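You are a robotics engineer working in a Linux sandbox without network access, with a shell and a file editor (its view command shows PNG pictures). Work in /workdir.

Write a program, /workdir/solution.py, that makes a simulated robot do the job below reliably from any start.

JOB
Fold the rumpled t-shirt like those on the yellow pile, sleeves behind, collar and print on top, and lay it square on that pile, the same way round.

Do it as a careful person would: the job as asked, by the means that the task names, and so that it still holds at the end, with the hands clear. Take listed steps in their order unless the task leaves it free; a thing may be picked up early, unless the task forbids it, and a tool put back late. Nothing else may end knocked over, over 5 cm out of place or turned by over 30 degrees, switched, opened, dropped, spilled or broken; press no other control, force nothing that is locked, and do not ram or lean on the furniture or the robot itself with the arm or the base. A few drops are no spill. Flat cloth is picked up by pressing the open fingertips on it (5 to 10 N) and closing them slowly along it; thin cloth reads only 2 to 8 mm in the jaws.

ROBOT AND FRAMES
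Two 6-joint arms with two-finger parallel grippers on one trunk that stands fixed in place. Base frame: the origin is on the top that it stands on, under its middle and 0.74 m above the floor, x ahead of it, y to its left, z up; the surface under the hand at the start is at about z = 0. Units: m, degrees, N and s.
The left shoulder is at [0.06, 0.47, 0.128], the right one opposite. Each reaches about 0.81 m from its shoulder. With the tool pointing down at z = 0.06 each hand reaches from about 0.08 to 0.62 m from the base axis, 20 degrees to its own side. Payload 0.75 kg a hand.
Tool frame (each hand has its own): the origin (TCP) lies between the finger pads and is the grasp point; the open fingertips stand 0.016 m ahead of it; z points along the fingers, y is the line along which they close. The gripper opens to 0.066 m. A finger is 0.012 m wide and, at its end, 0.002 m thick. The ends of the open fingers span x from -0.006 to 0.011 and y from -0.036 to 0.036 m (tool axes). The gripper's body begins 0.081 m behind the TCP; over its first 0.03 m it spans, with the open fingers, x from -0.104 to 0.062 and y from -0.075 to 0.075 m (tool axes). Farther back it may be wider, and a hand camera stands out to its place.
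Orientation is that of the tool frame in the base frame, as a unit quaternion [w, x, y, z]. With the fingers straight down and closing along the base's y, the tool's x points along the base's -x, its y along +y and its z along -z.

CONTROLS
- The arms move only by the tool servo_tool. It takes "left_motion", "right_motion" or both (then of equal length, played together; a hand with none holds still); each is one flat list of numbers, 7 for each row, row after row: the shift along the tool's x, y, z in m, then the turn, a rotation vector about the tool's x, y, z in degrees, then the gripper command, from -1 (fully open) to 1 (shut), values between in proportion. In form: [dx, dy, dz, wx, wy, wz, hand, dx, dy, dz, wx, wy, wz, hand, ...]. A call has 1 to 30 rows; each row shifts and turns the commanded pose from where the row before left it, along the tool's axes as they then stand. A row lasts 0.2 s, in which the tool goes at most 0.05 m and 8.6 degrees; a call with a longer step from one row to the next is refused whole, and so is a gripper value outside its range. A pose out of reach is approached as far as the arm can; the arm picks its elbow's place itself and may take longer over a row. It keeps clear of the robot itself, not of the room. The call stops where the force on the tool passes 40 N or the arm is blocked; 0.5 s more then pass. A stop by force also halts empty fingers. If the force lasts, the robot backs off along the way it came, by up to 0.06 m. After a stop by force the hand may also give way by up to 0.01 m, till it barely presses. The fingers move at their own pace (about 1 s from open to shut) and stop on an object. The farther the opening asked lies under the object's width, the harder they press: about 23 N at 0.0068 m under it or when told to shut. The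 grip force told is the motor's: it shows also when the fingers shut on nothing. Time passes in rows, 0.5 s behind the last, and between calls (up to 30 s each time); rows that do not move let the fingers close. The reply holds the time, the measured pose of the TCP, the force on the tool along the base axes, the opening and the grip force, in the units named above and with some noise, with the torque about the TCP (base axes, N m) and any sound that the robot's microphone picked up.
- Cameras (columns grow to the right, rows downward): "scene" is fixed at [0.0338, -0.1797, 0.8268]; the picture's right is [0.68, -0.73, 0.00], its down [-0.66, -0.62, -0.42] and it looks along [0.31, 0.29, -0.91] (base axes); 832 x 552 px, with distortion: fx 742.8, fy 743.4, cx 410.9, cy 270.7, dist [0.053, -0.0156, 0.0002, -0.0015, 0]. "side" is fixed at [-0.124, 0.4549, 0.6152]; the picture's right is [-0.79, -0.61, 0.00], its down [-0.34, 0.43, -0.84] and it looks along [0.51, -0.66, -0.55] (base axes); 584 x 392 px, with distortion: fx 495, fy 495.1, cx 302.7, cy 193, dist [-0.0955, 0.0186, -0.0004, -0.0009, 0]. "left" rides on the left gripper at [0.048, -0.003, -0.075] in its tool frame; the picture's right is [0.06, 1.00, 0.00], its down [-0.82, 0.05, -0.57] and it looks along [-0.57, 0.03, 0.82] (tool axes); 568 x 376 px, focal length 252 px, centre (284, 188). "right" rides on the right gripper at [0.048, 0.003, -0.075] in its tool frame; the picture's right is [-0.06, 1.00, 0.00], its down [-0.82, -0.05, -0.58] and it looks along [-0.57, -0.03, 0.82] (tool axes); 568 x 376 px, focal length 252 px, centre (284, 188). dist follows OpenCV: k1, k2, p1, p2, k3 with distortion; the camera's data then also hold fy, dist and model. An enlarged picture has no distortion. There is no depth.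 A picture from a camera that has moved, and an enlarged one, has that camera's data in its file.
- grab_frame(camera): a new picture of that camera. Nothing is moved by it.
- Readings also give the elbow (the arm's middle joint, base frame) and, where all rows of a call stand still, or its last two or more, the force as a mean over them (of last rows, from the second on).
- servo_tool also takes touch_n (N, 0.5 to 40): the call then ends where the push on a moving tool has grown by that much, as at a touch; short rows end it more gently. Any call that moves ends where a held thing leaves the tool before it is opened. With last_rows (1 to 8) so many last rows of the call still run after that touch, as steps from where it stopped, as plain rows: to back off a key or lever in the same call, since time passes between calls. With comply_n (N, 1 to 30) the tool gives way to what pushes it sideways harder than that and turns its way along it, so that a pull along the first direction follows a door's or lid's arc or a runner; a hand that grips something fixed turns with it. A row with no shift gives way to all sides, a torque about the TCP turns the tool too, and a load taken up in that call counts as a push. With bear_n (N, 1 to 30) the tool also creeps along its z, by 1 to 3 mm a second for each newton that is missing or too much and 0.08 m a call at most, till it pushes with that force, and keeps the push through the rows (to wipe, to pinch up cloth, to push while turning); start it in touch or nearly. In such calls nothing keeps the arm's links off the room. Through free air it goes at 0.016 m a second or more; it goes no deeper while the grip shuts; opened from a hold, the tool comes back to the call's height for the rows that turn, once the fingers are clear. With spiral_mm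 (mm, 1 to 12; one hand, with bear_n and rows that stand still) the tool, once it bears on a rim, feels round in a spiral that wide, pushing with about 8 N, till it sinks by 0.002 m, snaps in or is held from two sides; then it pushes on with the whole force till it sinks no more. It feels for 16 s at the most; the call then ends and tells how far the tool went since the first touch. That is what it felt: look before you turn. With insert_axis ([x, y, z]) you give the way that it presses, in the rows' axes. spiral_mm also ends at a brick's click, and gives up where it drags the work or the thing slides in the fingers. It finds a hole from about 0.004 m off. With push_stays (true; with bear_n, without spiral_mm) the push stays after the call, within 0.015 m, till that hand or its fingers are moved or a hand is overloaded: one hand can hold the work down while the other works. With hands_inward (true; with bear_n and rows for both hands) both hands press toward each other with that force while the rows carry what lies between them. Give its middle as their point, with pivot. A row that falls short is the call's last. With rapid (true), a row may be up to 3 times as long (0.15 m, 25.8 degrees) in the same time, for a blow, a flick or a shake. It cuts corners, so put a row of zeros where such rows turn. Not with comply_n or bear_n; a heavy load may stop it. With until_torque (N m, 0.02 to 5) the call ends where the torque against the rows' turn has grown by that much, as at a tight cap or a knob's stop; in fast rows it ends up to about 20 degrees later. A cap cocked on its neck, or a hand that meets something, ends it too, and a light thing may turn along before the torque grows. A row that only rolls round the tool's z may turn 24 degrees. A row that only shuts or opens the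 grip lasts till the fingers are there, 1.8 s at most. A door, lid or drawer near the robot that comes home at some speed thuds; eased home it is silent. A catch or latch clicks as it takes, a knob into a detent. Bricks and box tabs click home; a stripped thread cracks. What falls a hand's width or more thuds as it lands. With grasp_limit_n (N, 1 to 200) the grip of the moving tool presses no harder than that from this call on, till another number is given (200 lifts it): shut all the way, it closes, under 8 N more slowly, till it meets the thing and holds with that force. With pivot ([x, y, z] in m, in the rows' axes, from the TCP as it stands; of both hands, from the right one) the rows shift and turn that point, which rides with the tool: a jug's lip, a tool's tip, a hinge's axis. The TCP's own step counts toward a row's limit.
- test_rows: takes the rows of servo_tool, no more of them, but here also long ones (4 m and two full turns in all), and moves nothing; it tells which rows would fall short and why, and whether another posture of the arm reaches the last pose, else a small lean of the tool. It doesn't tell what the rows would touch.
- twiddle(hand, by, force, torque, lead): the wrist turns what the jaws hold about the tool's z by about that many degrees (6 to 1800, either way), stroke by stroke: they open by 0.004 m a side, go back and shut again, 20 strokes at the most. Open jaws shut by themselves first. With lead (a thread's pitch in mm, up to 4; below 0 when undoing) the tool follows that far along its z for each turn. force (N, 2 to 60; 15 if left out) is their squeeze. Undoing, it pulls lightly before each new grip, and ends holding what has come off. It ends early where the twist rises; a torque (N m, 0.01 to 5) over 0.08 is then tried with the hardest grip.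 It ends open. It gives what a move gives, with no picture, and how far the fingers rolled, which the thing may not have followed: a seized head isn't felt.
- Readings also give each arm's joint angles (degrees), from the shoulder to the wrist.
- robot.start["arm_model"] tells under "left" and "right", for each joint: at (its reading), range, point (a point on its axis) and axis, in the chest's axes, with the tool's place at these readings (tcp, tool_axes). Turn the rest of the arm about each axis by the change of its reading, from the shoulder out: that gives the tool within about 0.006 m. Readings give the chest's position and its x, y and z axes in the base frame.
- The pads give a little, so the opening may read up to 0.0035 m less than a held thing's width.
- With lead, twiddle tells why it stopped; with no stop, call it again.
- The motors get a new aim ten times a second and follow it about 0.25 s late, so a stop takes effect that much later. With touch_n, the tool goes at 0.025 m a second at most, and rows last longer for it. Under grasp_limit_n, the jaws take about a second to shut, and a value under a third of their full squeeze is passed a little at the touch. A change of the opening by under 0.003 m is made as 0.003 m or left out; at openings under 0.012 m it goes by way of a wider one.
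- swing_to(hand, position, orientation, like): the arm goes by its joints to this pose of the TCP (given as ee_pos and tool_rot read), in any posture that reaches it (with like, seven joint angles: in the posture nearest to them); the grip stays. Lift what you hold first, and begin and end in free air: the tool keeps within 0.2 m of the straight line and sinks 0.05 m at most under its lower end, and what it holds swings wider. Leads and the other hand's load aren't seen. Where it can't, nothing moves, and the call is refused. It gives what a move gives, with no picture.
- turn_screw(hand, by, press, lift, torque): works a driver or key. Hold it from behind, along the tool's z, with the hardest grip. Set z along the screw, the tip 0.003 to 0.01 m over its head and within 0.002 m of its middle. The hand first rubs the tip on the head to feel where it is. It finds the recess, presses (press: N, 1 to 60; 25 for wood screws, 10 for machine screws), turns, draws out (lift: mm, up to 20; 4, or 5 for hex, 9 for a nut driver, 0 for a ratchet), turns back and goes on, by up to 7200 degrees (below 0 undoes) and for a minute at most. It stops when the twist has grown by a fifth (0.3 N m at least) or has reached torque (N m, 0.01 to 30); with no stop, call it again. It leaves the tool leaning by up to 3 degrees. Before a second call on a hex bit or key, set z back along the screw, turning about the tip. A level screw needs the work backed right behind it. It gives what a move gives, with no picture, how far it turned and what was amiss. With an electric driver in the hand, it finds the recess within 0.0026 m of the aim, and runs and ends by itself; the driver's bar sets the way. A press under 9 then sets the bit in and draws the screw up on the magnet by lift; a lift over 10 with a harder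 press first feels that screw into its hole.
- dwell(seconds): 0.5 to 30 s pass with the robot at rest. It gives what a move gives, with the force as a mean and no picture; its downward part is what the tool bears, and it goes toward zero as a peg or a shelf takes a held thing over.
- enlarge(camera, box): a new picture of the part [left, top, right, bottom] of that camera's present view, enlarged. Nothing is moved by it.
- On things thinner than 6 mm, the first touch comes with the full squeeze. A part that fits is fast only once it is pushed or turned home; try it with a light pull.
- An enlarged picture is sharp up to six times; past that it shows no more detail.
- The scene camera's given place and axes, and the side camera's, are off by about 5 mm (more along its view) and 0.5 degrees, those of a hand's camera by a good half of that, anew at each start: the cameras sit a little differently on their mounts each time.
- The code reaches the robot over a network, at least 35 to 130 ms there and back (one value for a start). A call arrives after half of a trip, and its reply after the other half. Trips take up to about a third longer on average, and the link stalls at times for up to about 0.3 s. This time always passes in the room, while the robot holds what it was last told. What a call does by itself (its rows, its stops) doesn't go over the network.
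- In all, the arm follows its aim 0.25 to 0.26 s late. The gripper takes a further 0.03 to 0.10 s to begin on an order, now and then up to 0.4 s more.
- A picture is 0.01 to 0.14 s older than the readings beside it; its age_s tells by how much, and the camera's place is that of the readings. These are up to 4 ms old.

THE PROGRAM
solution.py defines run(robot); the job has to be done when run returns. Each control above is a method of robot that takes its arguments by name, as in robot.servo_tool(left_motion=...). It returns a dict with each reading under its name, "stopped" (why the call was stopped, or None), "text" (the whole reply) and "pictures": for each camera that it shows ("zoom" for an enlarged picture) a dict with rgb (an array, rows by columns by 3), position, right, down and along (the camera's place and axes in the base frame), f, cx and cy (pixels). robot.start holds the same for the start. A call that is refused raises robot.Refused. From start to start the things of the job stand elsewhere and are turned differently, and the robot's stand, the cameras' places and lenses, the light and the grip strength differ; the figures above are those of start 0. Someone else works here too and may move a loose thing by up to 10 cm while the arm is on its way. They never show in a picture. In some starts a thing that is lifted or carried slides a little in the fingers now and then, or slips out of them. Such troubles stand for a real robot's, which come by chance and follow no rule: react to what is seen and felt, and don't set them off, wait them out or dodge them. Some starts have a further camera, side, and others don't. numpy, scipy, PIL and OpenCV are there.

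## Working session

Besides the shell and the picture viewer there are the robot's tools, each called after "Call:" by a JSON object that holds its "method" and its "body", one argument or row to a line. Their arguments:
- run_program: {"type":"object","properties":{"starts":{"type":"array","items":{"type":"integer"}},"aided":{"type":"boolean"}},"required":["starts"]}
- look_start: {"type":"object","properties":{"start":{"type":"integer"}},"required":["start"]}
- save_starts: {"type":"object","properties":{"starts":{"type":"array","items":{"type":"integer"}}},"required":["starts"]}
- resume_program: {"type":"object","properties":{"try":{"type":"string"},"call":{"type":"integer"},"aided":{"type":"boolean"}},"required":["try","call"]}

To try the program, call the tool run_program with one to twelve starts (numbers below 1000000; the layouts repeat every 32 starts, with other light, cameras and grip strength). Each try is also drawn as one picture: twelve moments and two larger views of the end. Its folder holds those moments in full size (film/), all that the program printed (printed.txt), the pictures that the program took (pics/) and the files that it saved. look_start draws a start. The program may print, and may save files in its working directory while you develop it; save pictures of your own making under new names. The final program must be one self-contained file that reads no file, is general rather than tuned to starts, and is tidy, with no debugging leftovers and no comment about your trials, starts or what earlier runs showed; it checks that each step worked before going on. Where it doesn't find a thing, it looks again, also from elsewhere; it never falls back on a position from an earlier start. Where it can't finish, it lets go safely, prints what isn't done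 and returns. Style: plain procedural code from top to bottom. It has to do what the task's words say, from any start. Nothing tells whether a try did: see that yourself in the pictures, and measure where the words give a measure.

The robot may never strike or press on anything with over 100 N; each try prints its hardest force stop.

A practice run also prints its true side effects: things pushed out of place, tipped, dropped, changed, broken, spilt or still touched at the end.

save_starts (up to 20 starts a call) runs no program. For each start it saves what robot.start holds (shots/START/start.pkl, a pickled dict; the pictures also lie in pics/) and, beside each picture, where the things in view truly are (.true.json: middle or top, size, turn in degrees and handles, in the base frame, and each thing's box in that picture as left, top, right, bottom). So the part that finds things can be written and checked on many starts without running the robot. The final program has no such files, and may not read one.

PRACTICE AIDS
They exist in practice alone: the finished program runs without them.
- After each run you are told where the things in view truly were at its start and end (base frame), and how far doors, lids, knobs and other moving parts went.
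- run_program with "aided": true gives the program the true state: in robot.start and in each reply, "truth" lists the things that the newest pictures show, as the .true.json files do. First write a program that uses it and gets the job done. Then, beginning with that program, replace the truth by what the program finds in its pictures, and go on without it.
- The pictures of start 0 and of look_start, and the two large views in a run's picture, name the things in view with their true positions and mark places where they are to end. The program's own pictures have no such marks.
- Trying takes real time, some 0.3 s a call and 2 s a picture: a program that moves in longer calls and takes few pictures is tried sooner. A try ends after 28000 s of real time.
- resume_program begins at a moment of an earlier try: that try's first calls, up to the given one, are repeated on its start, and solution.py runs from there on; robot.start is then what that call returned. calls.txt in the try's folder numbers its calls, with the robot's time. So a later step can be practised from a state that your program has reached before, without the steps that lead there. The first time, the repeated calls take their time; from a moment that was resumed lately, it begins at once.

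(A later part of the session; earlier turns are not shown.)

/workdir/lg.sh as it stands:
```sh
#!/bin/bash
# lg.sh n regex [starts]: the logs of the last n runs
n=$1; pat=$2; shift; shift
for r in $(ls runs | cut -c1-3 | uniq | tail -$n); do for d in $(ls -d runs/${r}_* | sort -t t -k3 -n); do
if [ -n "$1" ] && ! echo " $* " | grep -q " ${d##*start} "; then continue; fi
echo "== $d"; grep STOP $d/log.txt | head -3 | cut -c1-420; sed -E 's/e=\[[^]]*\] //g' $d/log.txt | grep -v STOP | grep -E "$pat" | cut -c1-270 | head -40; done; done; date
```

Call:
{"method": "resume_program", "body": {
  "try": "071_start6",
  "call": 105,
  "aided": true
}}

```text
start 6: the program ran to its end; ended at 220 s after 34 calls; force stops 0; side effects: none; picture: runs/084_start6/film.png
truly, at the start (base frame, m): yellow t-shirt middle [0.313, 0.099, 0.023], its own corners (two of the hem, then the upper outer ends) [[0.398, 0.133, 0.002], [0.319, 0.18, 0.015], [0.244, 0.177, 0.011], [0.364, 0.005, 0.001]], the middle of its top edge [0.202, 0.115, 0.015], 24% lying open; folded white t-shirt middle [0.323, 0.457, 0.071], turned -91.0 degrees; folded white t-shirt middle [0.324, 0.454, 0.05], turned -90.0 degrees; folded yellow t-shirt middle [0.303, -0.365, 0.051], turned -90.0 degrees; folded white t-shirt middle [0.322, 0.449, 0.03], turned -89.0 degrees; folded yellow t-shirt middle [0.303, -0.371, 0.03], turned -89.0 degrees; folded yellow t-shirt middle [0.308, -0.366, 0.01], turned -91.0 degrees; folded white t-shirt middle [0.328, 0.455, 0.01], turned -91.0 degrees
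truly, at the end (base frame, m): yellow t-shirt middle [0.308, -0.364, 0.077], its own corners (two of the hem, then the upper outer ends) [[0.381, -0.294, 0.062], [0.365, -0.413, 0.072], [0.346, -0.369, 0.073], [0.354, -0.329, 0.071]], the middle of its top edge [0.41, -0.357, 0.049], 28% lying open; folded white t-shirt middle [0.323, 0.457, 0.071], turned -91.0 degrees; folded white t-shirt middle [0.324, 0.454, 0.05], turned -90.0 degrees; folded white t-shirt middle [0.322, 0.449, 0.03], turned -89.0 degrees; folded yellow t-shirt middle [0.303, -0.365, 0.051], turned -90.0 degrees; folded white t-shirt middle [0.328, 0.455, 0.01], turned -91.0 degrees; folded yellow t-shirt middle [0.303, -0.371, 0.03], turned -89.0 degrees; folded yellow t-shirt middle [0.308, -0.366, 0.01], turned -91.0 degrees
START=6,SWAY=1.0
```

Call:
{"method": "resume_program", "body": {
  "try": "071_start6",
  "call": 105,
  "aided": true
}}

```text
start 6: the program ran to its end; ended at 226 s after 34 calls; force stops 0; side effects: none; picture: runs/085_start6/film.png
truly, at the start (base frame, m): yellow t-shirt middle [0.313, 0.099, 0.023], its own corners (two of the hem, then the upper outer ends) [[0.398, 0.133, 0.002], [0.319, 0.18, 0.015], [0.244, 0.177, 0.011], [0.364, 0.005, 0.001]], the middle of its top edge [0.202, 0.115, 0.015], 24% lying open; folded white t-shirt middle [0.323, 0.457, 0.071], turned -91.0 degrees; folded white t-shirt middle [0.324, 0.454, 0.05], turned -90.0 degrees; folded yellow t-shirt middle [0.303, -0.365, 0.051], turned -90.0 degrees; folded white t-shirt middle [0.322, 0.449, 0.03], turned -89.0 degrees; folded yellow t-shirt middle [0.303, -0.371, 0.03], turned -89.0 degrees; folded yellow t-shirt middle [0.308, -0.366, 0.01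], turned -91.0 degrees; folded white t-shirt middle [0.328, 0.455, 0.01], turned -91.0 degrees
truly, at the end (base frame, m): yellow t-shirt middle [0.297, -0.368, 0.079], its own corners (two of the hem, then the upper outer ends) [[0.365, -0.315, 0.064], [0.363, -0.418, 0.07], [0.307, -0.371, 0.079], [0.356, -0.335, 0.078]], the middle of its top edge [0.401, -0.376, 0.061], 26% lying open; folded white t-shirt middle [0.323, 0.457, 0.071], turned -91.0 degrees; folded white t-shirt middle [0.324, 0.454, 0.05], turned -90.0 degrees; folded white t-shirt middle [0.322, 0.449, 0.03], turned -89.0 degrees; folded yellow t-shirt middle [0.303, -0.365, 0.051], turned -90.0 degrees; folded white t-shirt middle [0.328, 0.455, 0.01], turned -91.0 degrees; folded yellow t-shirt middle [0.302, -0.371, 0.03], turned -89.0 degrees; folded yellow t-shirt middle [0.308, -0.365, 0.01], turned -91.0 degrees
START=6,SWAY=0.5
```

```bash
cd /workdir; ./lg.sh 2 'VARIANT|pinch|END|Setback|Error|station|track|laid'; ./multi.py last2 'top|fromleft' 260
```

```text
== runs/084_start6
#0 VARIANT START=6,SWAY=1.0
#15 pinch t=183.3 l: p=[0.3597, 0.0662, 0.0185] miss=[0.0007, 0.0006] Fz=4.8 gap=0.006; r: p=[0.3724, -0.0831, 0.0271] miss=[-0.0011, -0.0017] Fz=5.3 gap=0.0069;
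#17 track [3.0, 1.0, -2.0] [3.0, -2.0, -7.0]
#18 track [-0.0, 0.0, 4.0] [3.0, -1.0, -2.0]
#18 station {left=[0.3564, -0.2525, 0.2137] right=[0.4212, -0.3723, 0.2586]} 17.5000 [0.0, 0.0091, 0.0]
#19 track [0.0, 1.0, -2.0] [1.0, 0.0, -1.0]
#20 track [0.0, 0.0, -1.0] [-1.0, 2.0, 1.0]
#21 track [0.0, 0.0, 4.0] [-1.0, 1.0, 2.0]
#22 track [-1.0, -1.0, 0.0] [-1.0, 0.0, 1.0]
#23 track [2.0, -0.0, 1.0] [-0.0, 0.0, 0.0]
#24 track [1.0, 1.0, -3.0] [0.0, 3.0, 4.0]
#25 track [8.0, 2.0, -6.0] [-1.0, -1.0, -2.0]
#25 laid t=203.3 l: p=[0.2296, -0.2957, 0.0889] F=[1.6, 5.5, 1.0] gap=0.0057; r: p=[0.243, -0.4314, 0.0925] F=[10.4, -1.8, 1.3] gap=0.0067;
#31 END top 0.1040 neck [107 8] hem [[78 71] [62 -48]] cuffs [[43 -4] [51 36]] mid [5 1] corners [[-79 70] [-78 -86] [111 -73] [94 90]]
== runs/085_start6
#0 VARIANT START=6,SWAY=0.5
#15 pinch t=183.4 l: p=[0.3603, 0.0658, 0.0187] miss=[0.0013, 0.0002] Fz=4.1 gap=0.006; r: p=[0.3716, -0.0827, 0.0279] miss=[-0.0019, -0.0013] Fz=4.4 gap=0.0078;
#17 track [1.0, 7.0, -1.0] [1.0, -1.0, -3.0]
#18 track [-4.0, 8.0, 2.0] [2.0, -0.0, -0.0]
#18 station {left=[0.3403, -0.2769, 0.1845] right=[0.4262, -0.374, 0.258]} 29.5000 [0.0, 0.0091, 0.0]
#19 track [-5.0, 11.0, 3.0] [1.0, 0.0, -0.0]
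#20 track [-1.0, 11.0, -0.0] [2.0, 0.0, -8.0]
#21 track [-2.0, 10.0, -1.0] [-1.0, 0.0, 1.0]
#22 track [-3.0, 10.0, -2.0] [-1.0, 1.0, 1.0]
#23 track [3.0, 9.0, 6.0] [1.0, 0.0, 1.0]
#24 track [-4.0, -0.0, -11.0] [-1.0, 2.0, 4.0]
#25 track [5.0, 1.0, -8.0] [1.0, -1.0, -0.0]
#25 laid t=204.1 l: p=[0.2264, -0.296, 0.0872] F=[1.8, 0.9, -1.4] gap=0.0057; r: p=[0.2447, -0.4311, 0.0947] F=[10.6, 0.0, 4.1] gap=0.0076;
#31 END top 0.1100 neck [98 -11] hem [[62 50] [60 -53]] cuffs [[4 -6] [53 30]] mid [-6 -3] corners [[-81 71] [-88 -87] [105 -62] [86 83]]
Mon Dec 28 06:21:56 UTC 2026
```

View /workdir/v/a.png

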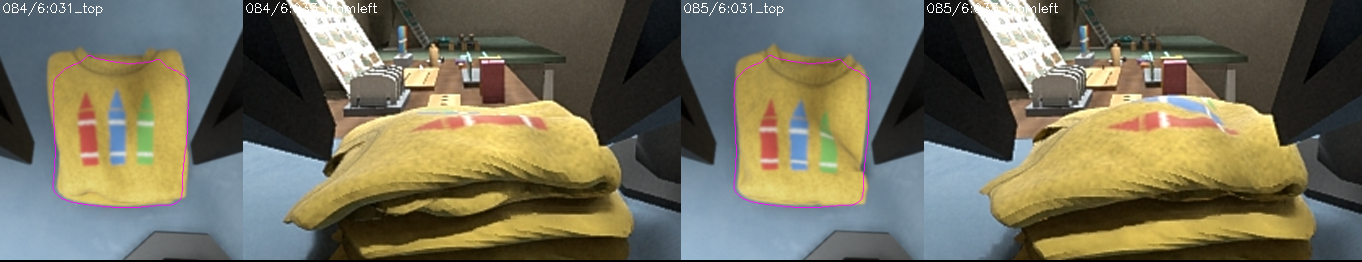

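```bash
cd /workdir && ls && cat mk.sh && wc -l src/*.py && cat src/a_base.py
```

```text
__pycache__
common.py
crop.py
dev.py
e2.py
ends.py
exp.py
fin.py
flatf.py
half.py
hi.py
ht.py
idx.py
kin.py
last.sh
lg.sh
mk.sh
montage.py
multi.py
pics
pm.py
runs
sheet.py
shots
show.sh
solution.py
src
src_v1
src_v2
src_v3
src_v4
src_v5
src_v6
src_v7
src_v8
start0
stops.sh
t1.py
t2.py
t3.py
t4.py
t5.py
t6.py
t7.py
t8.py
tops.sh
util.py
v
variants.txt
#!/bin/bash
# mk.sh [extra files]: development build; mk.sh final: clean build
cd /workdir/src
if [ "$1" = final ]; then cat [a-z]_*.py | grep -v '#D$' > ../solution.py
else cat [a-z]_*.py dev_hooks.py "$@" > ../solution.py; fi
cd ..; python3 -m py_compile solution.py; date
  514 src/a_base.py
   90 src/b_pile.py
  177 src/c_spread.py
  138 src/d_fold.py
  157 src/dev_hooks.py
  107 src/e_lay.py
   35 src/z_run.py
 1218 total
"""Fold the rumpled t-shirt and lay it on the yellow pile.

The shirt is stretched by its cuffs and laid face down with the collar toward the robot.
Its sides are folded in and its hem is folded up to the collar. Both hands then lift it by
the corners of that fold and draw it onto the pile, which turns the print to the top.
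"""
import re

import cv2
import numpy as np
from scipy import ndimage, stats
from scipy.spatial.transform import Rotation

HANDS = ("left", "right")
SIDE = {"left": 1, "right": -1}
SHOULDER = {"left": np.array([0.06, 0.47, 0.128]), "right": np.array([0.06, -0.47, 0.128])}
UP = np.array([0.0, 0.0, 1.0])
ARM_LINK = 0.307
WRIST_TO_TCP = 0.2
WRIST_BEND = 118
WRIST_REACH = (0.575, 0.6)  # from the shoulder: at ease, at a stretch
WRIST_NEAREST = 0.17
ELBOW_LOWEST = 0.072  # above the shoulder
FULL_OPENING = 0.066
TOUCH_Z = 0.02  # height of the TCP when the fingertips stand on flat cloth
CELL = 0.002  # cell size of the maps of the table
TABLE = (0.04, 0.65, -0.52, 0.40)  # x and y limits of those maps

# Measures of the shirt, flat.
CUFF_SPAN = 0.43  # between the grips when it is stretched by its cuffs
BODY_WIDTH = 0.29
LENGTH = 0.378  # from the hem to the tips of the collar
SHOULDER_POINT = (0.35, 0.085)  # on the shoulder seam: from the hem, from the middle line


class Setback(Exception):
    """A step did not work."""


# ---------------------------------------------------------------- geometry

def unit(degrees):
    return np.array([np.cos(np.radians(degrees)), np.sin(np.radians(degrees)), 0.0])


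def bearing(vector):
    return np.degrees(np.arctan2(vector[1], vector[0]))


def wrap(degrees):
    return (degrees + 180) % 360 - 180


def at_height(point, z):
    return np.array([point[0], point[1], z])


def tilt(rotation, lean, toward):
    """The orientation with its fingertips swung by lean degrees toward a bearing."""
    return Rotation.from_rotvec(np.radians(lean) * unit(toward - 90)) * rotation


def tool(yaw=0.0, lean=0.0, toward=0.0):
    """Fingers down, closing across the bearing yaw, then leaned."""
    down = Rotation.from_matrix(np.diag([-1.0, 1.0, -1.0]))
    return tilt(Rotation.from_euler("z", yaw, degrees=True) * down, lean, toward)


def arm(hand, point, rotation):
    """From the shoulder to the elbow and to the wrist, for a pose of the tool."""
    wrist = point - WRIST_TO_TCP * rotation.apply(UP) - SHOULDER[hand]
    distance = np.linalg.norm(wrist)
    slope = np.arcsin(wrist[2] / distance) + np.arccos(min(distance / (2 * ARM_LINK), 1))
    return ARM_LINK * (np.cos(slope) * unit(bearing(wrist)) + np.sin(slope) * UP), wrist


def in_reach(hand, point, rotation):
    """The arm is stretched to its last centimetres only once the tool can lean little more.

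    With its camera uppermost the gripper's wide side comes near the table, so it can lean less.
    """
    camera_side, _, axis = rotation.as_matrix().T
    leans = (35, 40) if camera_side[2] > 0.5 else (48, 62)
    stretch = np.interp(np.degrees(np.arccos(np.clip(-axis[2], -1, 1))), leans, WRIST_REACH)
    elbow, wrist = arm(hand, point, rotation)
    return (np.linalg.norm(wrist) <= stretch and elbow[2] > ELBOW_LOWEST
            and (wrist - elbow) @ axis > ARM_LINK * np.cos(np.radians(WRIST_BEND)))


def cramped(hand, point, rotation):
    """The wrist would come too near the shoulder, or the left elbow swing out toward the wall."""
    elbow, wrist = arm(hand, point, rotation)
    return np.hypot(*wrist[:2]) < WRIST_NEAREST or (hand == "left" and elbow[1] > 0.035)


def straight_wrist(hand, point, rotation):
    """The tool would lie in line with the forearm or above it, where the wrist cannot follow."""
    elbow, wrist = arm(hand, point, rotation)
    aside = unit(bearing(wrist) + 90)
    down, out = rotation.apply(UP) @ np.array([np.cross(aside, wrist - elbow) / ARM_LINK, aside]).T
    return down < 0.15 - 2 * max(abs(out) - 0.2, 0)


def lean_to_reach(hand, point, rotation):
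    """The orientation leaned away from the shoulder, or toward it, as far as the arm needs."""
    outward = bearing(point - SHOULDER[hand])
    way = -1 if cramped(hand, point, rotation) or straight_wrist(hand, point, rotation) else 1
    for lean in (*np.arange(0, 110, 0.5), *np.arange(0, -60, -0.5)):
        leaned = tilt(rotation, way * lean, outward)
        if in_reach(hand, point, leaned) and not (cramped(hand, point, leaned) or straight_wrist(hand, point, leaned)):
            return leaned
    raise Setback(f"a place is out of the {hand} hand's reach")


def level_tool(hand, point, yaw, least_lean=0):
    """An orientation that reaches a point of the table with both fingertips level."""
    point = at_height(point, 0.05)
    outward = bearing(point - SHOULDER[hand])
    yaw = outward + np.clip(wrap(yaw - outward), -168, 168)
    toward = yaw if abs(wrap(outward - yaw)) < 90 else yaw + 180
    for swing in range(0, 90, 5):
        turn = np.clip(wrap(outward - toward), -swing, swing)
        for lean in range(least_lean, 41 if toward != yaw else 51):
            rotation = tool(yaw + turn, lean, toward + turn)
            if in_reach(hand, point, rotation):
                return rotation
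    raise Setback(f"the cloth lies out of the {hand} hand's reach")


# ---------------------------------------------------------------- moving the arms

def position(bot, hand):
    return np.array(bot["reading"][hand + "_ee_pos"])


def orientation(bot, hand):
    w, x, y, z = bot["reading"][hand + "_tool_rot"]
    return Rotation.from_quat([x, y, z, w])


def holds(bot, hand, thickness=0.0002):
    return bot["reading"][hand + "_finger_gap"] > thickness


def goal(point=None, rotation=None, opening=None):
    """An aim for one hand; what is left out stays as it is. An opening of 0 shuts it."""
    return point, rotation, opening


def send(bot, rows):
    """Sends up to 30 rows, each a dict of aims by hand."""
    motions = {hand + "_motion": [] for hand in rows[0]}
    for row in rows:
        for hand, (point, rotation, opening) in row.items():
            old_point, old_rotation, _ = bot["aim"][hand]
            motions[hand + "_motion"] += [*old_rotation.inv().apply(point - old_point).tolist(),
                                          *(old_rotation.inv() * rotation).as_rotvec(degrees=True).tolist(),
                                          1 - 2 * opening / FULL_OPENING]
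        bot["aim"].update(row)
    bot["reading"] = bot["robot"].servo_tool(**motions)
    dev_call(bot, bot["reading"])  #D
    return bot["reading"]


def play(bot, rows):
    """Plays the rows; goes on past one that an arm misses only narrowly."""
    while rows:
        reply = send(bot, rows[:30])
        missed = re.findall(r"(left|right) hand out of reach.*?row (\d+)", reply["text"])
        done = min([int(number) for _, number in missed] + [30, len(rows)])
        row, rows = rows[done - 1], rows[done:]
        bot["aim"].update(row)
        astray = any(np.linalg.norm(position(bot, hand) - row[hand][0]) > 0.045 for hand, _ in missed)
        if reply["stopped"] or astray or missed:  #D
            dev_stop(bot, reply, row)  #D
        for hand in row if reply["stopped"] or astray else dict(missed):
            bot["aim"][hand] = (position(bot, hand), orientation(bot, hand), row[hand][2])
        if reply["stopped"] or astray:
            raise Setback(f"a move ended early ({reply['stopped'] or 'out of reach'})")
        if missed and rows:
            rows = divide(bot["aim"], rows[0], 0.049) + rows[1:]


def between(start, end, share):
    turn = (start[1].inv() * end[1]).as_rotvec()
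    return start[0] + share * (end[0] - start[0]), start[1] * Rotation.from_rotvec(share * turn), end[2]


def divide(starts, ends, stride):
    """Equal steps, the same number for each hand, that keep to a row's limits."""
    count = 1
    for hand, end in ends.items():
        turn = np.degrees((starts[hand][1].inv() * end[1]).magnitude())
        way = np.linalg.norm(end[0] - starts[hand][0])
        count = max(count, int(np.ceil(max(way / stride, turn / 8.4) - 1e-6)))
    return [{hand: between(starts[hand], end, step / count) for hand, end in ends.items()}
            for step in range(1, count + 1)]


def move(bot, *stations, stride=0.04):
    """Goes through the stations, each a dict of goals by hand, by stride metres a row."""
    hands = [hand for hand in HANDS if any(hand in station for station in stations)]
    asked = {hand: bot["aim"][hand] for hand in hands}
    reached = dict(asked)
    rows = []
    for station in stations:
        ends = {hand: tuple(old if new is None else new for old, new in zip(asked[hand], station.get(hand, goal())))
                for hand in hands}
        for step in divide(asked, ends, stride):
            step = {hand: (point, lean_to_reach(hand, point, rotation), opening)
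                    for hand, (point, rotation, opening) in step.items()}
            rows += divide(reached, step, 0.049)
            dev_elbow(step)  #D
            reached = step
        asked = ends
    play(bot, rows)


def park(bot):
    """Takes both hands up and aside, out of the scene camera's view of the shirt."""
    move(bot, {hand: goal(np.array([0.33, 0.42 * SIDE[hand], 0.26]), tool(), FULL_OPENING) for hand in HANDS},
         stride=0.048)


def release(bot, hands, opening=0.03):
    """Opens the fingers a little and draws them out of the cloth."""
    back = {hand: bot["aim"][hand][0] - 0.03 * bot["aim"][hand][1].apply(UP) for hand in hands}
    move(bot, {hand: goal(opening=opening) for hand in hands}, {hand: goal(back[hand]) for hand in hands},
         stride=0.015)
    move(bot, {hand: goal(back[hand] + 0.05 * UP) for hand in hands})


def carry(bot, *stations, stride=0.04):
    """Moves with cloth in the fingers and checks that it is still there."""
    move(bot, *stations, stride=stride)
    for hand in stations[-1]:
        if not holds(bot, hand):
            raise Setback(f"the cloth slipped out of the {hand} hand")


def arch(bot, ends, end_z):
    """Folds the cloth over to each hand's end, a point of the map and an orientation.

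    On the way down the hands sink as much as they advance, which leaves no slack and drags nothing.
    """
    stations = []
    for share in (0.02, 0.08, 0.18, 0.3, 0.42, 0.55, 0.7, 0.85, 1.0):
        station = {}
        for hand, (point, rotation) in ends.items():
            start, end = bot["aim"][hand], (point + bot["offset"][hand], rotation, 0)
            place, turned = between(start, end, share)[0], between(start, end, min(2 * share, 1))[1]
            way = np.linalg.norm((end[0] - start[0])[:2])
            rising = max(start[0][2], TOUCH_Z + 0.47 * way * np.sqrt(1 - (1 - min(2 * share, 1)) ** 2))
            station[hand] = goal(at_height(place, min(rising, end_z + (1 - share) * way)), turned)
        stations.append(station)
    carry(bot, *stations, stride=0.03)
    dev_rep(bot, "folded")  #D


def fold_over(bot, ends, end_z=0.028):
    arch(bot, ends, end_z)
    release(bot, ends, 0.022)


# ---------------------------------------------------------------- seeing

def picture(bot, camera):
    reply = bot["robot"].grab_frame(camera=camera)
    dev_call(bot, reply)  #D
    return reply["pictures"][camera]


def project(camera, points):
    """Pixels of points of the base frame; points behind the camera land outside the picture."""
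    rays = points - np.array(camera["position"])
    depth = np.maximum(rays @ np.array(camera["along"]), 1e-4)
    x, y = rays @ np.array(camera["right"]) / depth, rays @ np.array(camera["down"]) / depth
    if camera.get("dist") is not None:
        k1, k2, p1, p2, k3 = camera["dist"]
        r2 = np.minimum(x * x + y * y, 1.0)
        radial = 1 + k1 * r2 + k2 * r2 ** 2 + k3 * r2 ** 3
        x, y = (x * radial + 2 * p1 * x * y + p2 * (r2 + 2 * x * x),
                y * radial + p1 * (r2 + 2 * y * y) + 2 * p2 * x * y)
    pixels = np.stack([camera["cx"] + camera["f"] * x, camera["cy"] + camera.get("fy", camera["f"]) * y], -1)
    return np.clip(pixels, -1e4, 1e4).astype(np.float32)


def grid(x0, x1, y0, y1, z):
    """The points of a level map, rows along x and columns along y."""
    x, y = np.meshgrid(np.arange(x0, x1, CELL), np.arange(y0, y1, CELL), indexing="ij")
    return np.stack([x, y, np.full_like(x, z)], -1)


def top_view(camera, points):
    """The picture's colours at the points of a map, and which of them are in view."""
    pixels = project(camera, points)
    height, width = camera["rgb"].shape[:2]
    inside = (pixels >= 1).all(-1) & (pixels[..., 0] < width - 2) & (pixels[..., 1] < height - 2)
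    smooth = cv2.GaussianBlur(np.ascontiguousarray(camera["rgb"]), (0, 0), 0.8)
    return cv2.remap(smooth, pixels[..., 0], pixels[..., 1], cv2.INTER_LINEAR).astype(float), inside


def hand_view(bot, hand, points):
    """A top view by a hand's camera; what lies behind the fingers counts as out of view."""
    camera = picture(bot, hand)
    colours, inside = top_view(camera, points)
    to_tool = orientation(bot, hand).inv()
    eye = to_tool.apply(np.array(camera["position"]) - position(bot, hand))
    rays = to_tool.apply((points - np.array(camera["position"])).reshape(-1, 3)).reshape(points.shape)
    to_tips = (0.016 - eye[2]) / np.maximum(rays[..., 2], 1e-4)
    past_fingers = np.minimum(to_tips, (eye[0] + 0.012) / np.maximum(-rays[..., 0], 1e-4))
    before = eye[0] + to_tips * rays[..., 0] > 0.016
    through = np.abs(eye[1] + past_fingers * rays[..., 1]) < bot["reading"][hand + "_finger_gap"] / 2 - 0.005
    return colours, inside & (before | through)


def is_yellow(colours):
    red, green, blue = np.moveaxis(colours, -1, 0)
    least = np.interp(green, (235, 252), (0.25, 0.1))  # overexposed yellow turns pale
    return (green - blue > least * green) & (red > 0.92 * green) & (green > 0.68 * red) & (green > 25)


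def is_print(colours):
    """The red and the green of the print; its blue is too like the table."""
    red, green, blue = np.moveaxis(colours, -1, 0)
    return ((red > 1.55 * green) & (red > 70)) | ((green > 1.1 * red) & (green > 1.2 * blue) & (green > 50))


def disc(radius):
    size = 2 * int(round(radius / CELL)) + 1
    return cv2.getStructuringElement(cv2.MORPH_ELLIPSE, (size, size))


def cloth_in(colours):
    """Yellow cloth with its print."""
    yellow = cv2.morphologyEx(is_yellow(colours).astype(np.uint8), cv2.MORPH_OPEN, disc(CELL))
    ink = is_print(colours) & (cv2.dilate(yellow, disc(0.012)) > 0)
    cloth = yellow | ink.astype(np.uint8)
    near_ink = cv2.dilate(ink.astype(np.uint8), disc(0.035))
    bridged = cv2.morphologyEx(cloth, cv2.MORPH_CLOSE, disc(0.016)) & near_ink
    return ndimage.binary_fill_holes(cloth | bridged)


def patches(mask):
    """The connected parts of a mask, the largest first."""
    labels, count = ndimage.label(mask)
    sizes = np.bincount(labels.ravel())[1:]
    return [labels == index + 1 for index in np.argsort(-sizes)[:count] if sizes[index] * CELL ** 2 > 0.004]


def look(bot, level=0.005):
    park(bot)
    view = scan(bot, level)
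    dev_view(bot, view)  #D
    return view


def scan(bot, level):
    """Maps the shirt with a fixed camera, taking it to lie at that height."""
    points = grid(*TABLE, level)
    for name in ("scene", "scene", "side"):
        if name not in bot["cameras"]:
            continue
        camera = picture(bot, name)
        colours, inside = top_view(camera, points)
        hidden = behind_pile(bot["pile"], np.array(camera["position"]), points + bot["offset"]["right"], 0.025)
        found = patches(cloth_in(colours) & inside & ~hidden)
        if found:
            return {"points": points, "colours": colours, "mask": found[0], "cloth": points[found[0]] * [1, 1, 0]}
    raise Setback("the shirt is not to be seen")


def behind_pile(pile, eye, points, margin):
    """Which points of a map the pile, a box with rounded corners, covers or hides from an eye."""
    hidden = np.zeros(points.shape[:2], bool)
    for z in np.linspace(0.01, pile["top"] - 0.01, 5):
        offsets = eye + (points - eye) * (eye[2] - z) / (eye[2] - points[..., 2:]) - pile["middle"]
        ahead = offsets @ unit(pile["heading"]) / (FOLDED_LENGTH / 2 + margin)
        left = offsets @ unit(pile["heading"] + 90) / (FOLDED_WIDTH / 2 + margin)
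        hidden |= ahead ** 8 + left ** 8 < 1
    return hidden


def find_offset(bot, hand, view, point, expected, spread=0.04, limit=0.032):
    """Where a hand's camera sees the cloth round a point of a map, as an offset from the map.

    Returns None where the two do not agree near the expected offset.
    """
    half, search = int(2 * spread / CELL), int(limit / CELL) + 2
    middle = np.round((point[:2] - view["points"][0, 0, :2]) / CELL).astype(int)
    corner = view["points"][0, 0] + CELL * np.append(middle - half, 0) + expected
    size = (2 * half + 0.5) * CELL
    points = grid(corner[0], corner[0] + size, corner[1], corner[1] + size, corner[2])
    colours, inside = hand_view(bot, hand, points)
    weights = inside * np.exp(-((points - point - expected)[..., :2] ** 2).sum(-1) / (2 * spread ** 2))
    seen = np.where(cloth_in(colours), weights, -weights) / max(weights.sum(), 1e-6)
    mapped = np.pad(view["mask"], 2 * (half + search))
    row, column = middle + half + search
    mapped = mapped[row:row + 2 * (half + search) + 1, column:column + 2 * (half + search) + 1]
    score = cv2.matchTemplate(np.where(mapped, 1, -1).astype(np.float32), seen.astype(np.float32), cv2.TM_CCORR)
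    shifts = CELL * (search - np.moveaxis(np.indices(score.shape), 0, -1))
    best = np.unravel_index(np.argmax(score - 2.0 * np.linalg.norm(shifts, axis=-1)), score.shape)
    dev_match(bot, hand, colours, inside, mapped, best, score[best], shifts[best], point, expected)  #D
    if score[best] < 0.7 or np.abs(shifts[best]).max() > limit:
        return None
    return expected + np.append(shifts[best], 0.0)


def outline_of(view):
    contours, _ = cv2.findContours(view["mask"].astype(np.uint8), cv2.RETR_EXTERNAL, cv2.CHAIN_APPROX_NONE)
    cells = max(contours, key=len)[:, 0]
    return view["points"][cells[:, 1], cells[:, 0]] * [1, 1, 0]


def tip(points, direction, depth=0.004):
    """The middle of the points that lie farthest toward a bearing."""
    along = points @ unit(direction)
    return points[along > along.max() - depth].mean(0)


# ---------------------------------------------------------------- pinching cloth

def hover(bot, view, grips, clearance=0.045, spread=0.04):
    """Brings the open hands over their grips, given as (point of the map, orientation), and looks again.

    Returns each hand's offset from the map there, or None if the cloth is no longer where the map has it.
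    """
    above = {hand: at_height(point + bot["offset"][hand], TOUCH_Z) - clearance * rotation.apply(UP)
             for hand, (point, rotation) in grips.items()}
    move(bot, {hand: goal(above[hand] + 0.07 * UP, grips[hand][1], FULL_OPENING) for hand in grips},
         {hand: goal(above[hand]) for hand in grips}, stride=0.048)
    offsets = {hand: find_offset(bot, hand, view, grips[hand][0], bot["offset"][hand], spread) for hand in grips}
    if any(offset is None for offset in offsets.values()):
        move(bot, {hand: goal(above[hand] + 0.07 * UP) for hand in grips})
        return None
    return offsets


def ease(bot, station, stride=0.04):
    """A move in touch with the table, where a stop by force only means that the hands are there."""
    try:
        move(bot, station, stride=stride)
        return True
    except Setback:
        if "force" not in (bot["reading"]["stopped"] or ""):
            raise
        return False


def descend(bot, points, z, opening):
    """Lowers the hands onto points, allowing for how far they trail their aims."""
    move(bot, {hand: goal(opening=opening) for hand in points})
    station = {}
    for hand, point in points.items():
        trailing = np.clip(position(bot, hand) - bot["aim"][hand][0], -0.01, 0.01)
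        overshoot = 0.002 * unit(bearing(point - SHOULDER[hand]))
        across, along = bot["aim"][hand][1].as_matrix()[2, 1:]
        margin = 0.04 * (1 + along) + opening / 2 * abs(across)  # a leaned hand touches sooner
        station[hand] = goal(at_height(point - 0.7 * trailing - overshoot, z + margin))
    ease(bot, station, 0.02)


def press(bot, hands, force=10.0):
    """Lowers the hands in small steps till the fingertips bear on the table; a bent arm is stiffer."""
    for _ in range(8):
        station = {}
        for hand in hands:
            missing = force - bot["reading"][hand + "_wrist_force"][2]
            softness = np.clip((np.linalg.norm(position(bot, hand) - SHOULDER[hand]) / 0.6) ** 2, 0.4, 1)
            if missing > 1.5 and position(bot, hand)[2] - bot["aim"][hand][0][2] < 0.022:
                station[hand] = goal(bot["aim"][hand][0] - softness * min(0.003 + missing / 1000, 0.01) * UP)
        if not station:
            return
        ease(bot, station)


def shut(bot, hands):
    """Shuts the fingers; if they bear too hard on the table as they close, eases the hands and goes on."""
    if not ease(bot, {hand: goal(opening=0.0) for hand in hands}):
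        move(bot, {hand: goal(position(bot, hand) - 0.003 * UP) for hand in hands})
        move(bot, {hand: goal(opening=0.0) for hand in hands})


def pinch(bot, view, grips, opening, clearance=0.045, thickness=0.0016):
    """Pinches the cloth at the grips and tells whether all hands have it; if not, they are free again.

    A hand that gets too little tries again farther in, rocked so that first one fingertip and then the other leads.
    """
    offsets = hover(bot, view, grips, clearance)
    if offsets is None:
        return False
    for hand, offset in offsets.items():
        bot["looks"][hand] += 1
        bot["offset"][hand] += (offset - bot["offset"][hand]) / min(bot["looks"][hand], 2)
    points = {hand: grips[hand][0] + offsets[hand] for hand in grips}
    for rock in (5, -4, None):
        descend(bot, points, 0.017, opening)
        press(bot, points)
        shut(bot, points)
        dev_pinch(bot, points)  #D
        points = {hand: point for hand, point in points.items() if not holds(bot, hand, thickness)}
        if not points or rock is None:
            break
        again = {}
        for hand in points:
            point, rotation = grips[hand]
            inward = unit(bearing(view["cloth"][np.linalg.norm(view["cloth"] - point, axis=1) < 0.04].mean(0) - point))
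            points[hand] = points[hand] + 0.004 * inward
            inner = np.sign(rotation.apply([0, 1, 0]) @ inward)
            again[hand] = goal(at_height(points[hand], 0.055), rotation * Rotation.from_euler("x", rock * inner, degrees=True))
        move(bot, {hand: goal(opening=opening) for hand in points}, again, stride=0.02)
    if points:
        release(bot, grips, opening)
    return not points
```

```bash
cd /workdir && cat src/b_pile.py src/c_spread.py
```

```text
# ---------------------------------------------------------------- the pile

def rectangle(points):
    """Middle, heading (the one nearest to x), length and width of the least box round points."""
    (x, y), _, angle = cv2.minAreaRect((1000 * points[:, :2]).astype(np.float32))
    heading = (angle + 45) % 90 - 45
    return {"middle": np.array([x, y, 0]) / 1000, "heading": heading,
            "length": np.ptp(points @ unit(heading)), "width": np.ptp(points @ unit(heading + 90))}


def on_pile(pile, ahead, left, z=0.0):
    """The point so far from the pile's middle toward its collars and to its left."""
    return at_height(pile["middle"] + ahead * unit(pile["heading"]) + left * unit(pile["heading"] + 90), z)


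def view_from_above(bot, middle, level, height=0.33):
    """Maps the yellow, printed thing under a place with the right hand's camera."""
    move(bot, {"right": goal(at_height(middle - [0.035, 0, 0], height), tool(0, 20, 180), FULL_OPENING)}, stride=0.048)
    points = grid(middle[0] - 0.22, middle[0] + 0.22, middle[1] - 0.22, middle[1] + 0.22, level)
    colours, inside = hand_view(bot, "right", points)
    dev_image(bot, "above", colours * (0.4 + 0.6 * inside[..., None]))  #D
    for mask in patches(cloth_in(colours) & inside):
        if (is_print(colours) & mask).sum() * CELL ** 2 > 0.0005:
            cut = (ndimage.binary_dilation(mask) & ~inside).sum() * CELL
            return {"points": points, "colours": colours, "mask": mask, "cloth": points[mask] * [1, 1, 0], "cut": cut}
    return None


def find_pile(bot, guesses):
    """Looks down from the guessed places till the whole yellow pile is in view."""
    for middle in guesses:
        for _ in range(3):
            view = view_from_above(bot, middle, PILE_TOP)
            if view is None:
                break
            pile = {**rectangle(view["cloth"]), "top": PILE_TOP, "view": view}
            dev_log("pile", pile["middle"], pile["heading"], pile["length"], pile["width"], view["cut"])  #D
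            if np.linalg.norm(pile["middle"] - middle) < 0.02 or view["cut"] < 0.02:
                return pile
            middle = pile["middle"]
    raise Setback("the yellow pile is not to be seen")


def laying_tool(hand, point, heading):
    """How a hand holds its end of the fold over the pile: the fingers point along the fold, toward the other hand."""
    if hand == "right":
        return tool(heading + 90, 25, heading + 90)
    return tool(heading - 85, 40, bearing(point - SHOULDER[hand]))


def pile_offset(bot, hand, pile, ahead):
    """How far from its assumed place a hand finds the pile, looking from over its own side edge.

    The arm stands as it will when it lays the shirt down, so it errs alike; only the hand is rolled over to see.
    """
    point = on_pile(pile, ahead, SIDE[hand] * (FOLDED_WIDTH / 2 - 0.02), pile["top"] + 0.05)
    reach = point - SHOULDER[hand]
    point -= max(np.linalg.norm(reach) - FULL_REACH + 0.005, 0) * reach / np.linalg.norm(reach) * [1, 1, 0]
    rotation = lean_to_reach(hand, point, laying_tool(hand, point, pile["heading"]))
    rotation = rotation * Rotation.from_euler("z", -155 * SIDE[hand], degrees=True)
    move(bot, {hand: goal(point + 0.06 * UP, rotation, FULL_OPENING)}, {hand: goal(point)})
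    points = grid(point[0] - 0.15, point[0] + 0.15, point[1] - 0.15, point[1] + 0.15, pile["top"])
    eye = position(bot, hand) + orientation(bot, hand).apply(HAND_CAMERA)
    model = {"points": points, "mask": behind_pile(pile, eye, points, 0.0)}
    offset = find_offset(bot, hand, model, point, np.zeros(3), 0.045, 0.056)
    move(bot, {hand: goal(point + 0.06 * UP)})
    dev_log("pile offset", hand, ahead, offset, position(bot, hand))  #D
    if offset is None:
        raise Setback("the pile's edges are not to be seen")
    return offset


def measure_pile(bot):
    """Finds the pile again, closely. Returns how far the left hand's readings put it from the right one's."""
    park(bot)
    pile = {**find_pile(bot, [bot["pile"]["middle"], *PILE_GUESSES]), "heading": 0.0}
    pile["middle"] = pile["middle"] + pile_offset(bot, "right", pile, -0.07)
    near_edge = on_pile(pile, -0.07, 0)
    aside = pile_offset(bot, "right", pile, 0.05)[1]
    pile["heading"] = np.degrees(np.arctan(aside / 0.15))
    pile["middle"] = near_edge + 0.07 * unit(pile["heading"])
    bot["pile"] = pile
    park(bot)
    pile["apart"] = pile_offset(bot, "left", pile, -0.07)
    dev_log("pile fine", pile["middle"], pile["heading"], pile["apart"])  #D


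PILE_TOP = 0.06
FOLDED_WIDTH, FOLDED_LENGTH = 0.177, 0.196
HAND_CAMERA = np.array([0.048, 0.0, -0.075])
# ---------------------------------------------------------------- spreading the shirt

def cuff_grip(hand, outline, index, inward):
    """Where to take the cuff at a corner of the outline: by its edge if that lies flat, else by its tip."""
    corner = outline[index]
    for way in (1, -1):
        run = outline[(index + way * np.arange(60)) % len(outline)]
        run = run[:np.argmax(np.linalg.norm(run - corner, axis=1) > 0.062) + 1]
        along = bearing(run[-1] - run[len(run) // 5])
        across = (run - run[-1]) @ unit(along + 90)
        if len(run) > 20 and np.abs(across[len(run) // 5:]).max() < 0.003 and abs(wrap(along - inward)) > 45:
            normal = along + 90 * np.sign(wrap(inward - along))
            point = run[len(run) // 3] - 0.008 * unit(normal)
            return point, level_tool(hand, point, normal + 90 * SIDE[hand])
    point = corner + 0.012 * unit(inward)
    return point, level_tool(hand, point, inward + 90 * SIDE[hand])


def heap_grips(view):
    """Grips at the two ends of the shirt's longest extent, which are likely to be its cuffs."""
    outline = outline_of(view)
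    spans = outline[:, None] - outline[None]
    length = np.linalg.norm(spans, axis=-1)
    left, right = np.unravel_index(np.argmax(length * (spans @ unit(105) > 0)), length.shape)
    across = bearing(outline[left] - outline[right])
    return {"left": cuff_grip("left", outline, left, across + 180), "right": cuff_grip("right", outline, right, across)}


def stretched(middle, direction, span, z, yaws=(0, 0)):
    """A station with the left hand toward a bearing from the middle and the right one opposite."""
    return {hand: goal(np.array([*middle, z]) + SIDE[hand] * span / 2 * unit(direction), tool(yaw))
            for hand, yaw in zip(HANDS, yaws)}


def lifted(bot, z):
    return {hand: goal(at_height(bot["aim"][hand][0], z)) for hand in HANDS}


def lay_sideways(bot):
    """Opens the heap by its cuffs and lays it down a quarter turn on, so that the hands can swap cuffs."""
    for _ in range(5):
        view = look(bot, 0.012)
        if pinch(bot, view, heap_grips(view), 0.05, clearance=0.06):
            break
    else:
        raise Setback("the cuffs could not be pinched")
    turning = [stretched((0.33, 0.05), 110, 0.3, 0.26, (15, 25)),
               stretched((0.34, 0.04), 120, CUFF_SPAN, 0.31, (20, 30)),
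               stretched((0.345, 0.09), 150, 0.41, 0.33, (35, 45)),
               stretched((0.345, 0.12), 165, 0.40, 0.30, (45, 50))]
    # Going back over the table at the end unrolls the collar end, which hangs ahead of the body.
    laying = [stretched((0.35, y), 180, 0.40, z, (45, 45)) for y, z in
              ((0.02, 0.20), (-0.10, 0.13), (-0.10, 0.08), (-0.06, 0.045), (0.0, 0.03), (0.02, 0.03))]
    carry(bot, lifted(bot, 0.1), *turning, *laying)
    release(bot, HANDS)


def work_place(pile):
    """Where the shirt is to be folded: its sleeve clear of the pile, its hem in reach of both hands."""
    cuff_line = np.array([0.23, max(0.02, pile["middle"][1] + 0.385), 0.0])
    heading = bearing(np.array([0.49, 0.03, 0.0]) - cuff_line) * 0.6
    return {"hem": cuff_line + 0.305 * unit(heading), "heading": heading}


def lay_face_down(bot, direction):
    """Takes the cuffs, the left hand the one toward a bearing, and draws the shirt out toward the robot."""
    for attempt in range(5):
        view = look(bot, 0.01)
        grips = {}
        for hand in HANDS:
            outward = direction + 90 - 90 * SIDE[hand]
            point = tip(view["cloth"], outward, 0.01) - (0.008 + 0.003 * attempt) * unit(outward)
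            grips[hand] = (point, level_tool(hand, point, direction / 2 - 45))
        if pinch(bot, view, grips, 0.04):
            break
    else:
        raise Setback("the cuffs could not be pinched")
    place = work_place(bot["pile"])
    turning = [stretched((0.35, 0.03), 25, 0.40, 0.26, (-35, -35)),
               stretched((0.40, 0.04), 62, 0.41, 0.345, (-15, -15))]
    carry(bot, lifted(bot, 0.1), *(turning if direction < 45 else []), stretched((0.48, 0.04), 80, CUFF_SPAN, 0.345))
    span = np.linalg.norm(position(bot, "left") - position(bot, "right"))
    dev_rep(bot, f"span {span:.3f}")  #D
    span = CUFF_SPAN if span > CUFF_SPAN - 0.012 else span  # taut cloth holds the hands back
    laying = [stretched(on_shirt(place, up, 0)[:2], place["heading"] + 87, span, z, [place["heading"]] * 2)
              for up, z in ((-0.045, 0.345), (-0.035, 0.30), (0.025, 0.25), (0.115, 0.17), (0.23, 0.07), (0.305, 0.03))]
    carry(bot, *laying)
    release(bot, HANDS)


def edge_line(along, across, stations):
    """Slope and intercept of the edge where across is greatest, robustly, over stations of along."""
    edge = [(station, across[near].max()) for station in stations
            if (near := np.abs(along - station) < CELL).any()]
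    if len(edge) < 5:
        raise Setback("the shirt has no straight edge where one should be")
    slope, intercept = stats.theilslopes([value for _, value in edge], [station for station, _ in edge],
                                         method="joint")[:2]
    return slope, intercept


def body_frame(view, heading=0.0):
    """The middle of the hem, the bearing from the collar to it and the width of the body there."""
    cloth = view["cloth"]
    hem = tip(cloth, heading, 0.1)
    for _ in range(4):
        out, side = (cloth - hem) @ unit(heading), (cloth - hem) @ unit(heading + 90)
        slope, end = edge_line(side, out, np.arange(-0.07, 0.071, 0.01))
        stations = end - np.arange(0.02, 0.125, 0.01)
        left, right = edge_line(out, side, stations), edge_line(out, -side, stations)
        left_edge, right_edge = np.polyval(left, end - 0.04), -np.polyval(right, end - 0.04)
        hem = hem + end * unit(heading) + (left_edge + right_edge) / 2 * unit(heading + 90)
        heading += np.degrees(np.arctan((left[0] - right[0]) / 4 - slope / 2))
    return {"hem": hem, "heading": heading, "width": left_edge - right_edge}


def on_shirt(body, up, side):
    """The point so far from the hem toward the collar and so far to the left of the middle line."""
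    return body["hem"] - up * unit(body["heading"]) + side * unit(body["heading"] + 90)


def shirt_coordinates(body, points):
    offsets = points - body["hem"]
    return -offsets @ unit(body["heading"]), offsets @ unit(body["heading"] + 90)


def hem_corner(view, body, sign, inset):
    """The grip on the side edge of the body just above the hem, on the left (1) or right (-1) of the middle line."""
    up, side = shirt_coordinates(body, view["cloth"])
    corner = np.argmax(sign * side - 1.5 * up)
    edge = (sign * side)[np.abs(up - up[corner] - 0.012) < 0.004].max()
    return on_shirt(body, up[corner] + 0.012, sign * (edge - inset))


def hem_grips(view, body, inset, bite):
    """Grips across the hem near its two ends, the cameras facing each other."""
    up, side = shirt_coordinates(body, view["cloth"])
    grips = {}
    for hand in HANDS:
        across = SIDE[hand] * ((SIDE[hand] * side[up < 0.03]).max() - inset)
        point = on_shirt(body, up[np.abs(side - across) < 0.006].min() + bite, across)
        grips[hand] = (point, level_tool(hand, point, body["heading"] + 85 * SIDE[hand], 18))
    return grips


def turn_collar_out(bot):
    """The collar end falls back over the body as the shirt is laid; raises the hem like a page till it drops open."""
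    for attempt in range(4):
        view = look(bot)
        body = body_frame(view)
        grips = hem_grips(view, body, 0.016, 0.004 + 0.003 * attempt)
        dev_log("body", body)  #D
        if pinch(bot, view, grips, 0.032):
            break
    else:
        raise Setback("the hem could not be pinched")
    up, side = shirt_coordinates(body, view["cloth"])
    crease = up[np.abs(side) < 0.1].max()
    dev_log("crease", crease)  #D

    def raised(frame, pivot, radius, degrees):
        """The hem so far round a line across the shirt; near the robot the fingers lean toward it."""
        station = {}
        for hand, (point, _) in grips.items():
            spot = on_shirt(frame, pivot - radius * np.cos(np.radians(degrees)), shirt_coordinates(body, point)[1])
            spot = at_height(spot + bot["offset"][hand], max(0.028, 0.01 + radius * np.sin(np.radians(degrees))))
            yaw = frame["heading"] + 85 * SIDE[hand]
            low, high = (spot, tool(yaw, 18, yaw + 180), 0), (spot, tool(60 * SIDE[hand], 30, 180), 0)
            station[hand] = goal(*between(low, high, np.clip((degrees - 30) / 80, 0, 1))[:2])
        return station

    place = work_place(bot["pile"])
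    carry(bot, *[raised(body, crease, crease - 0.012, degrees) for degrees in np.linspace(15, 113, 6)])
    carry(bot, *[raised(body, crease, crease - 0.012, degrees) for degrees in (90, 70)],
          *[raised(place, crease + lag, crease, degrees) for lag, degrees in ((0.035, 50), (0.015, 25), (0.005, 0))],
          stride=0.03)
    release(bot, HANDS, 0.022)
```

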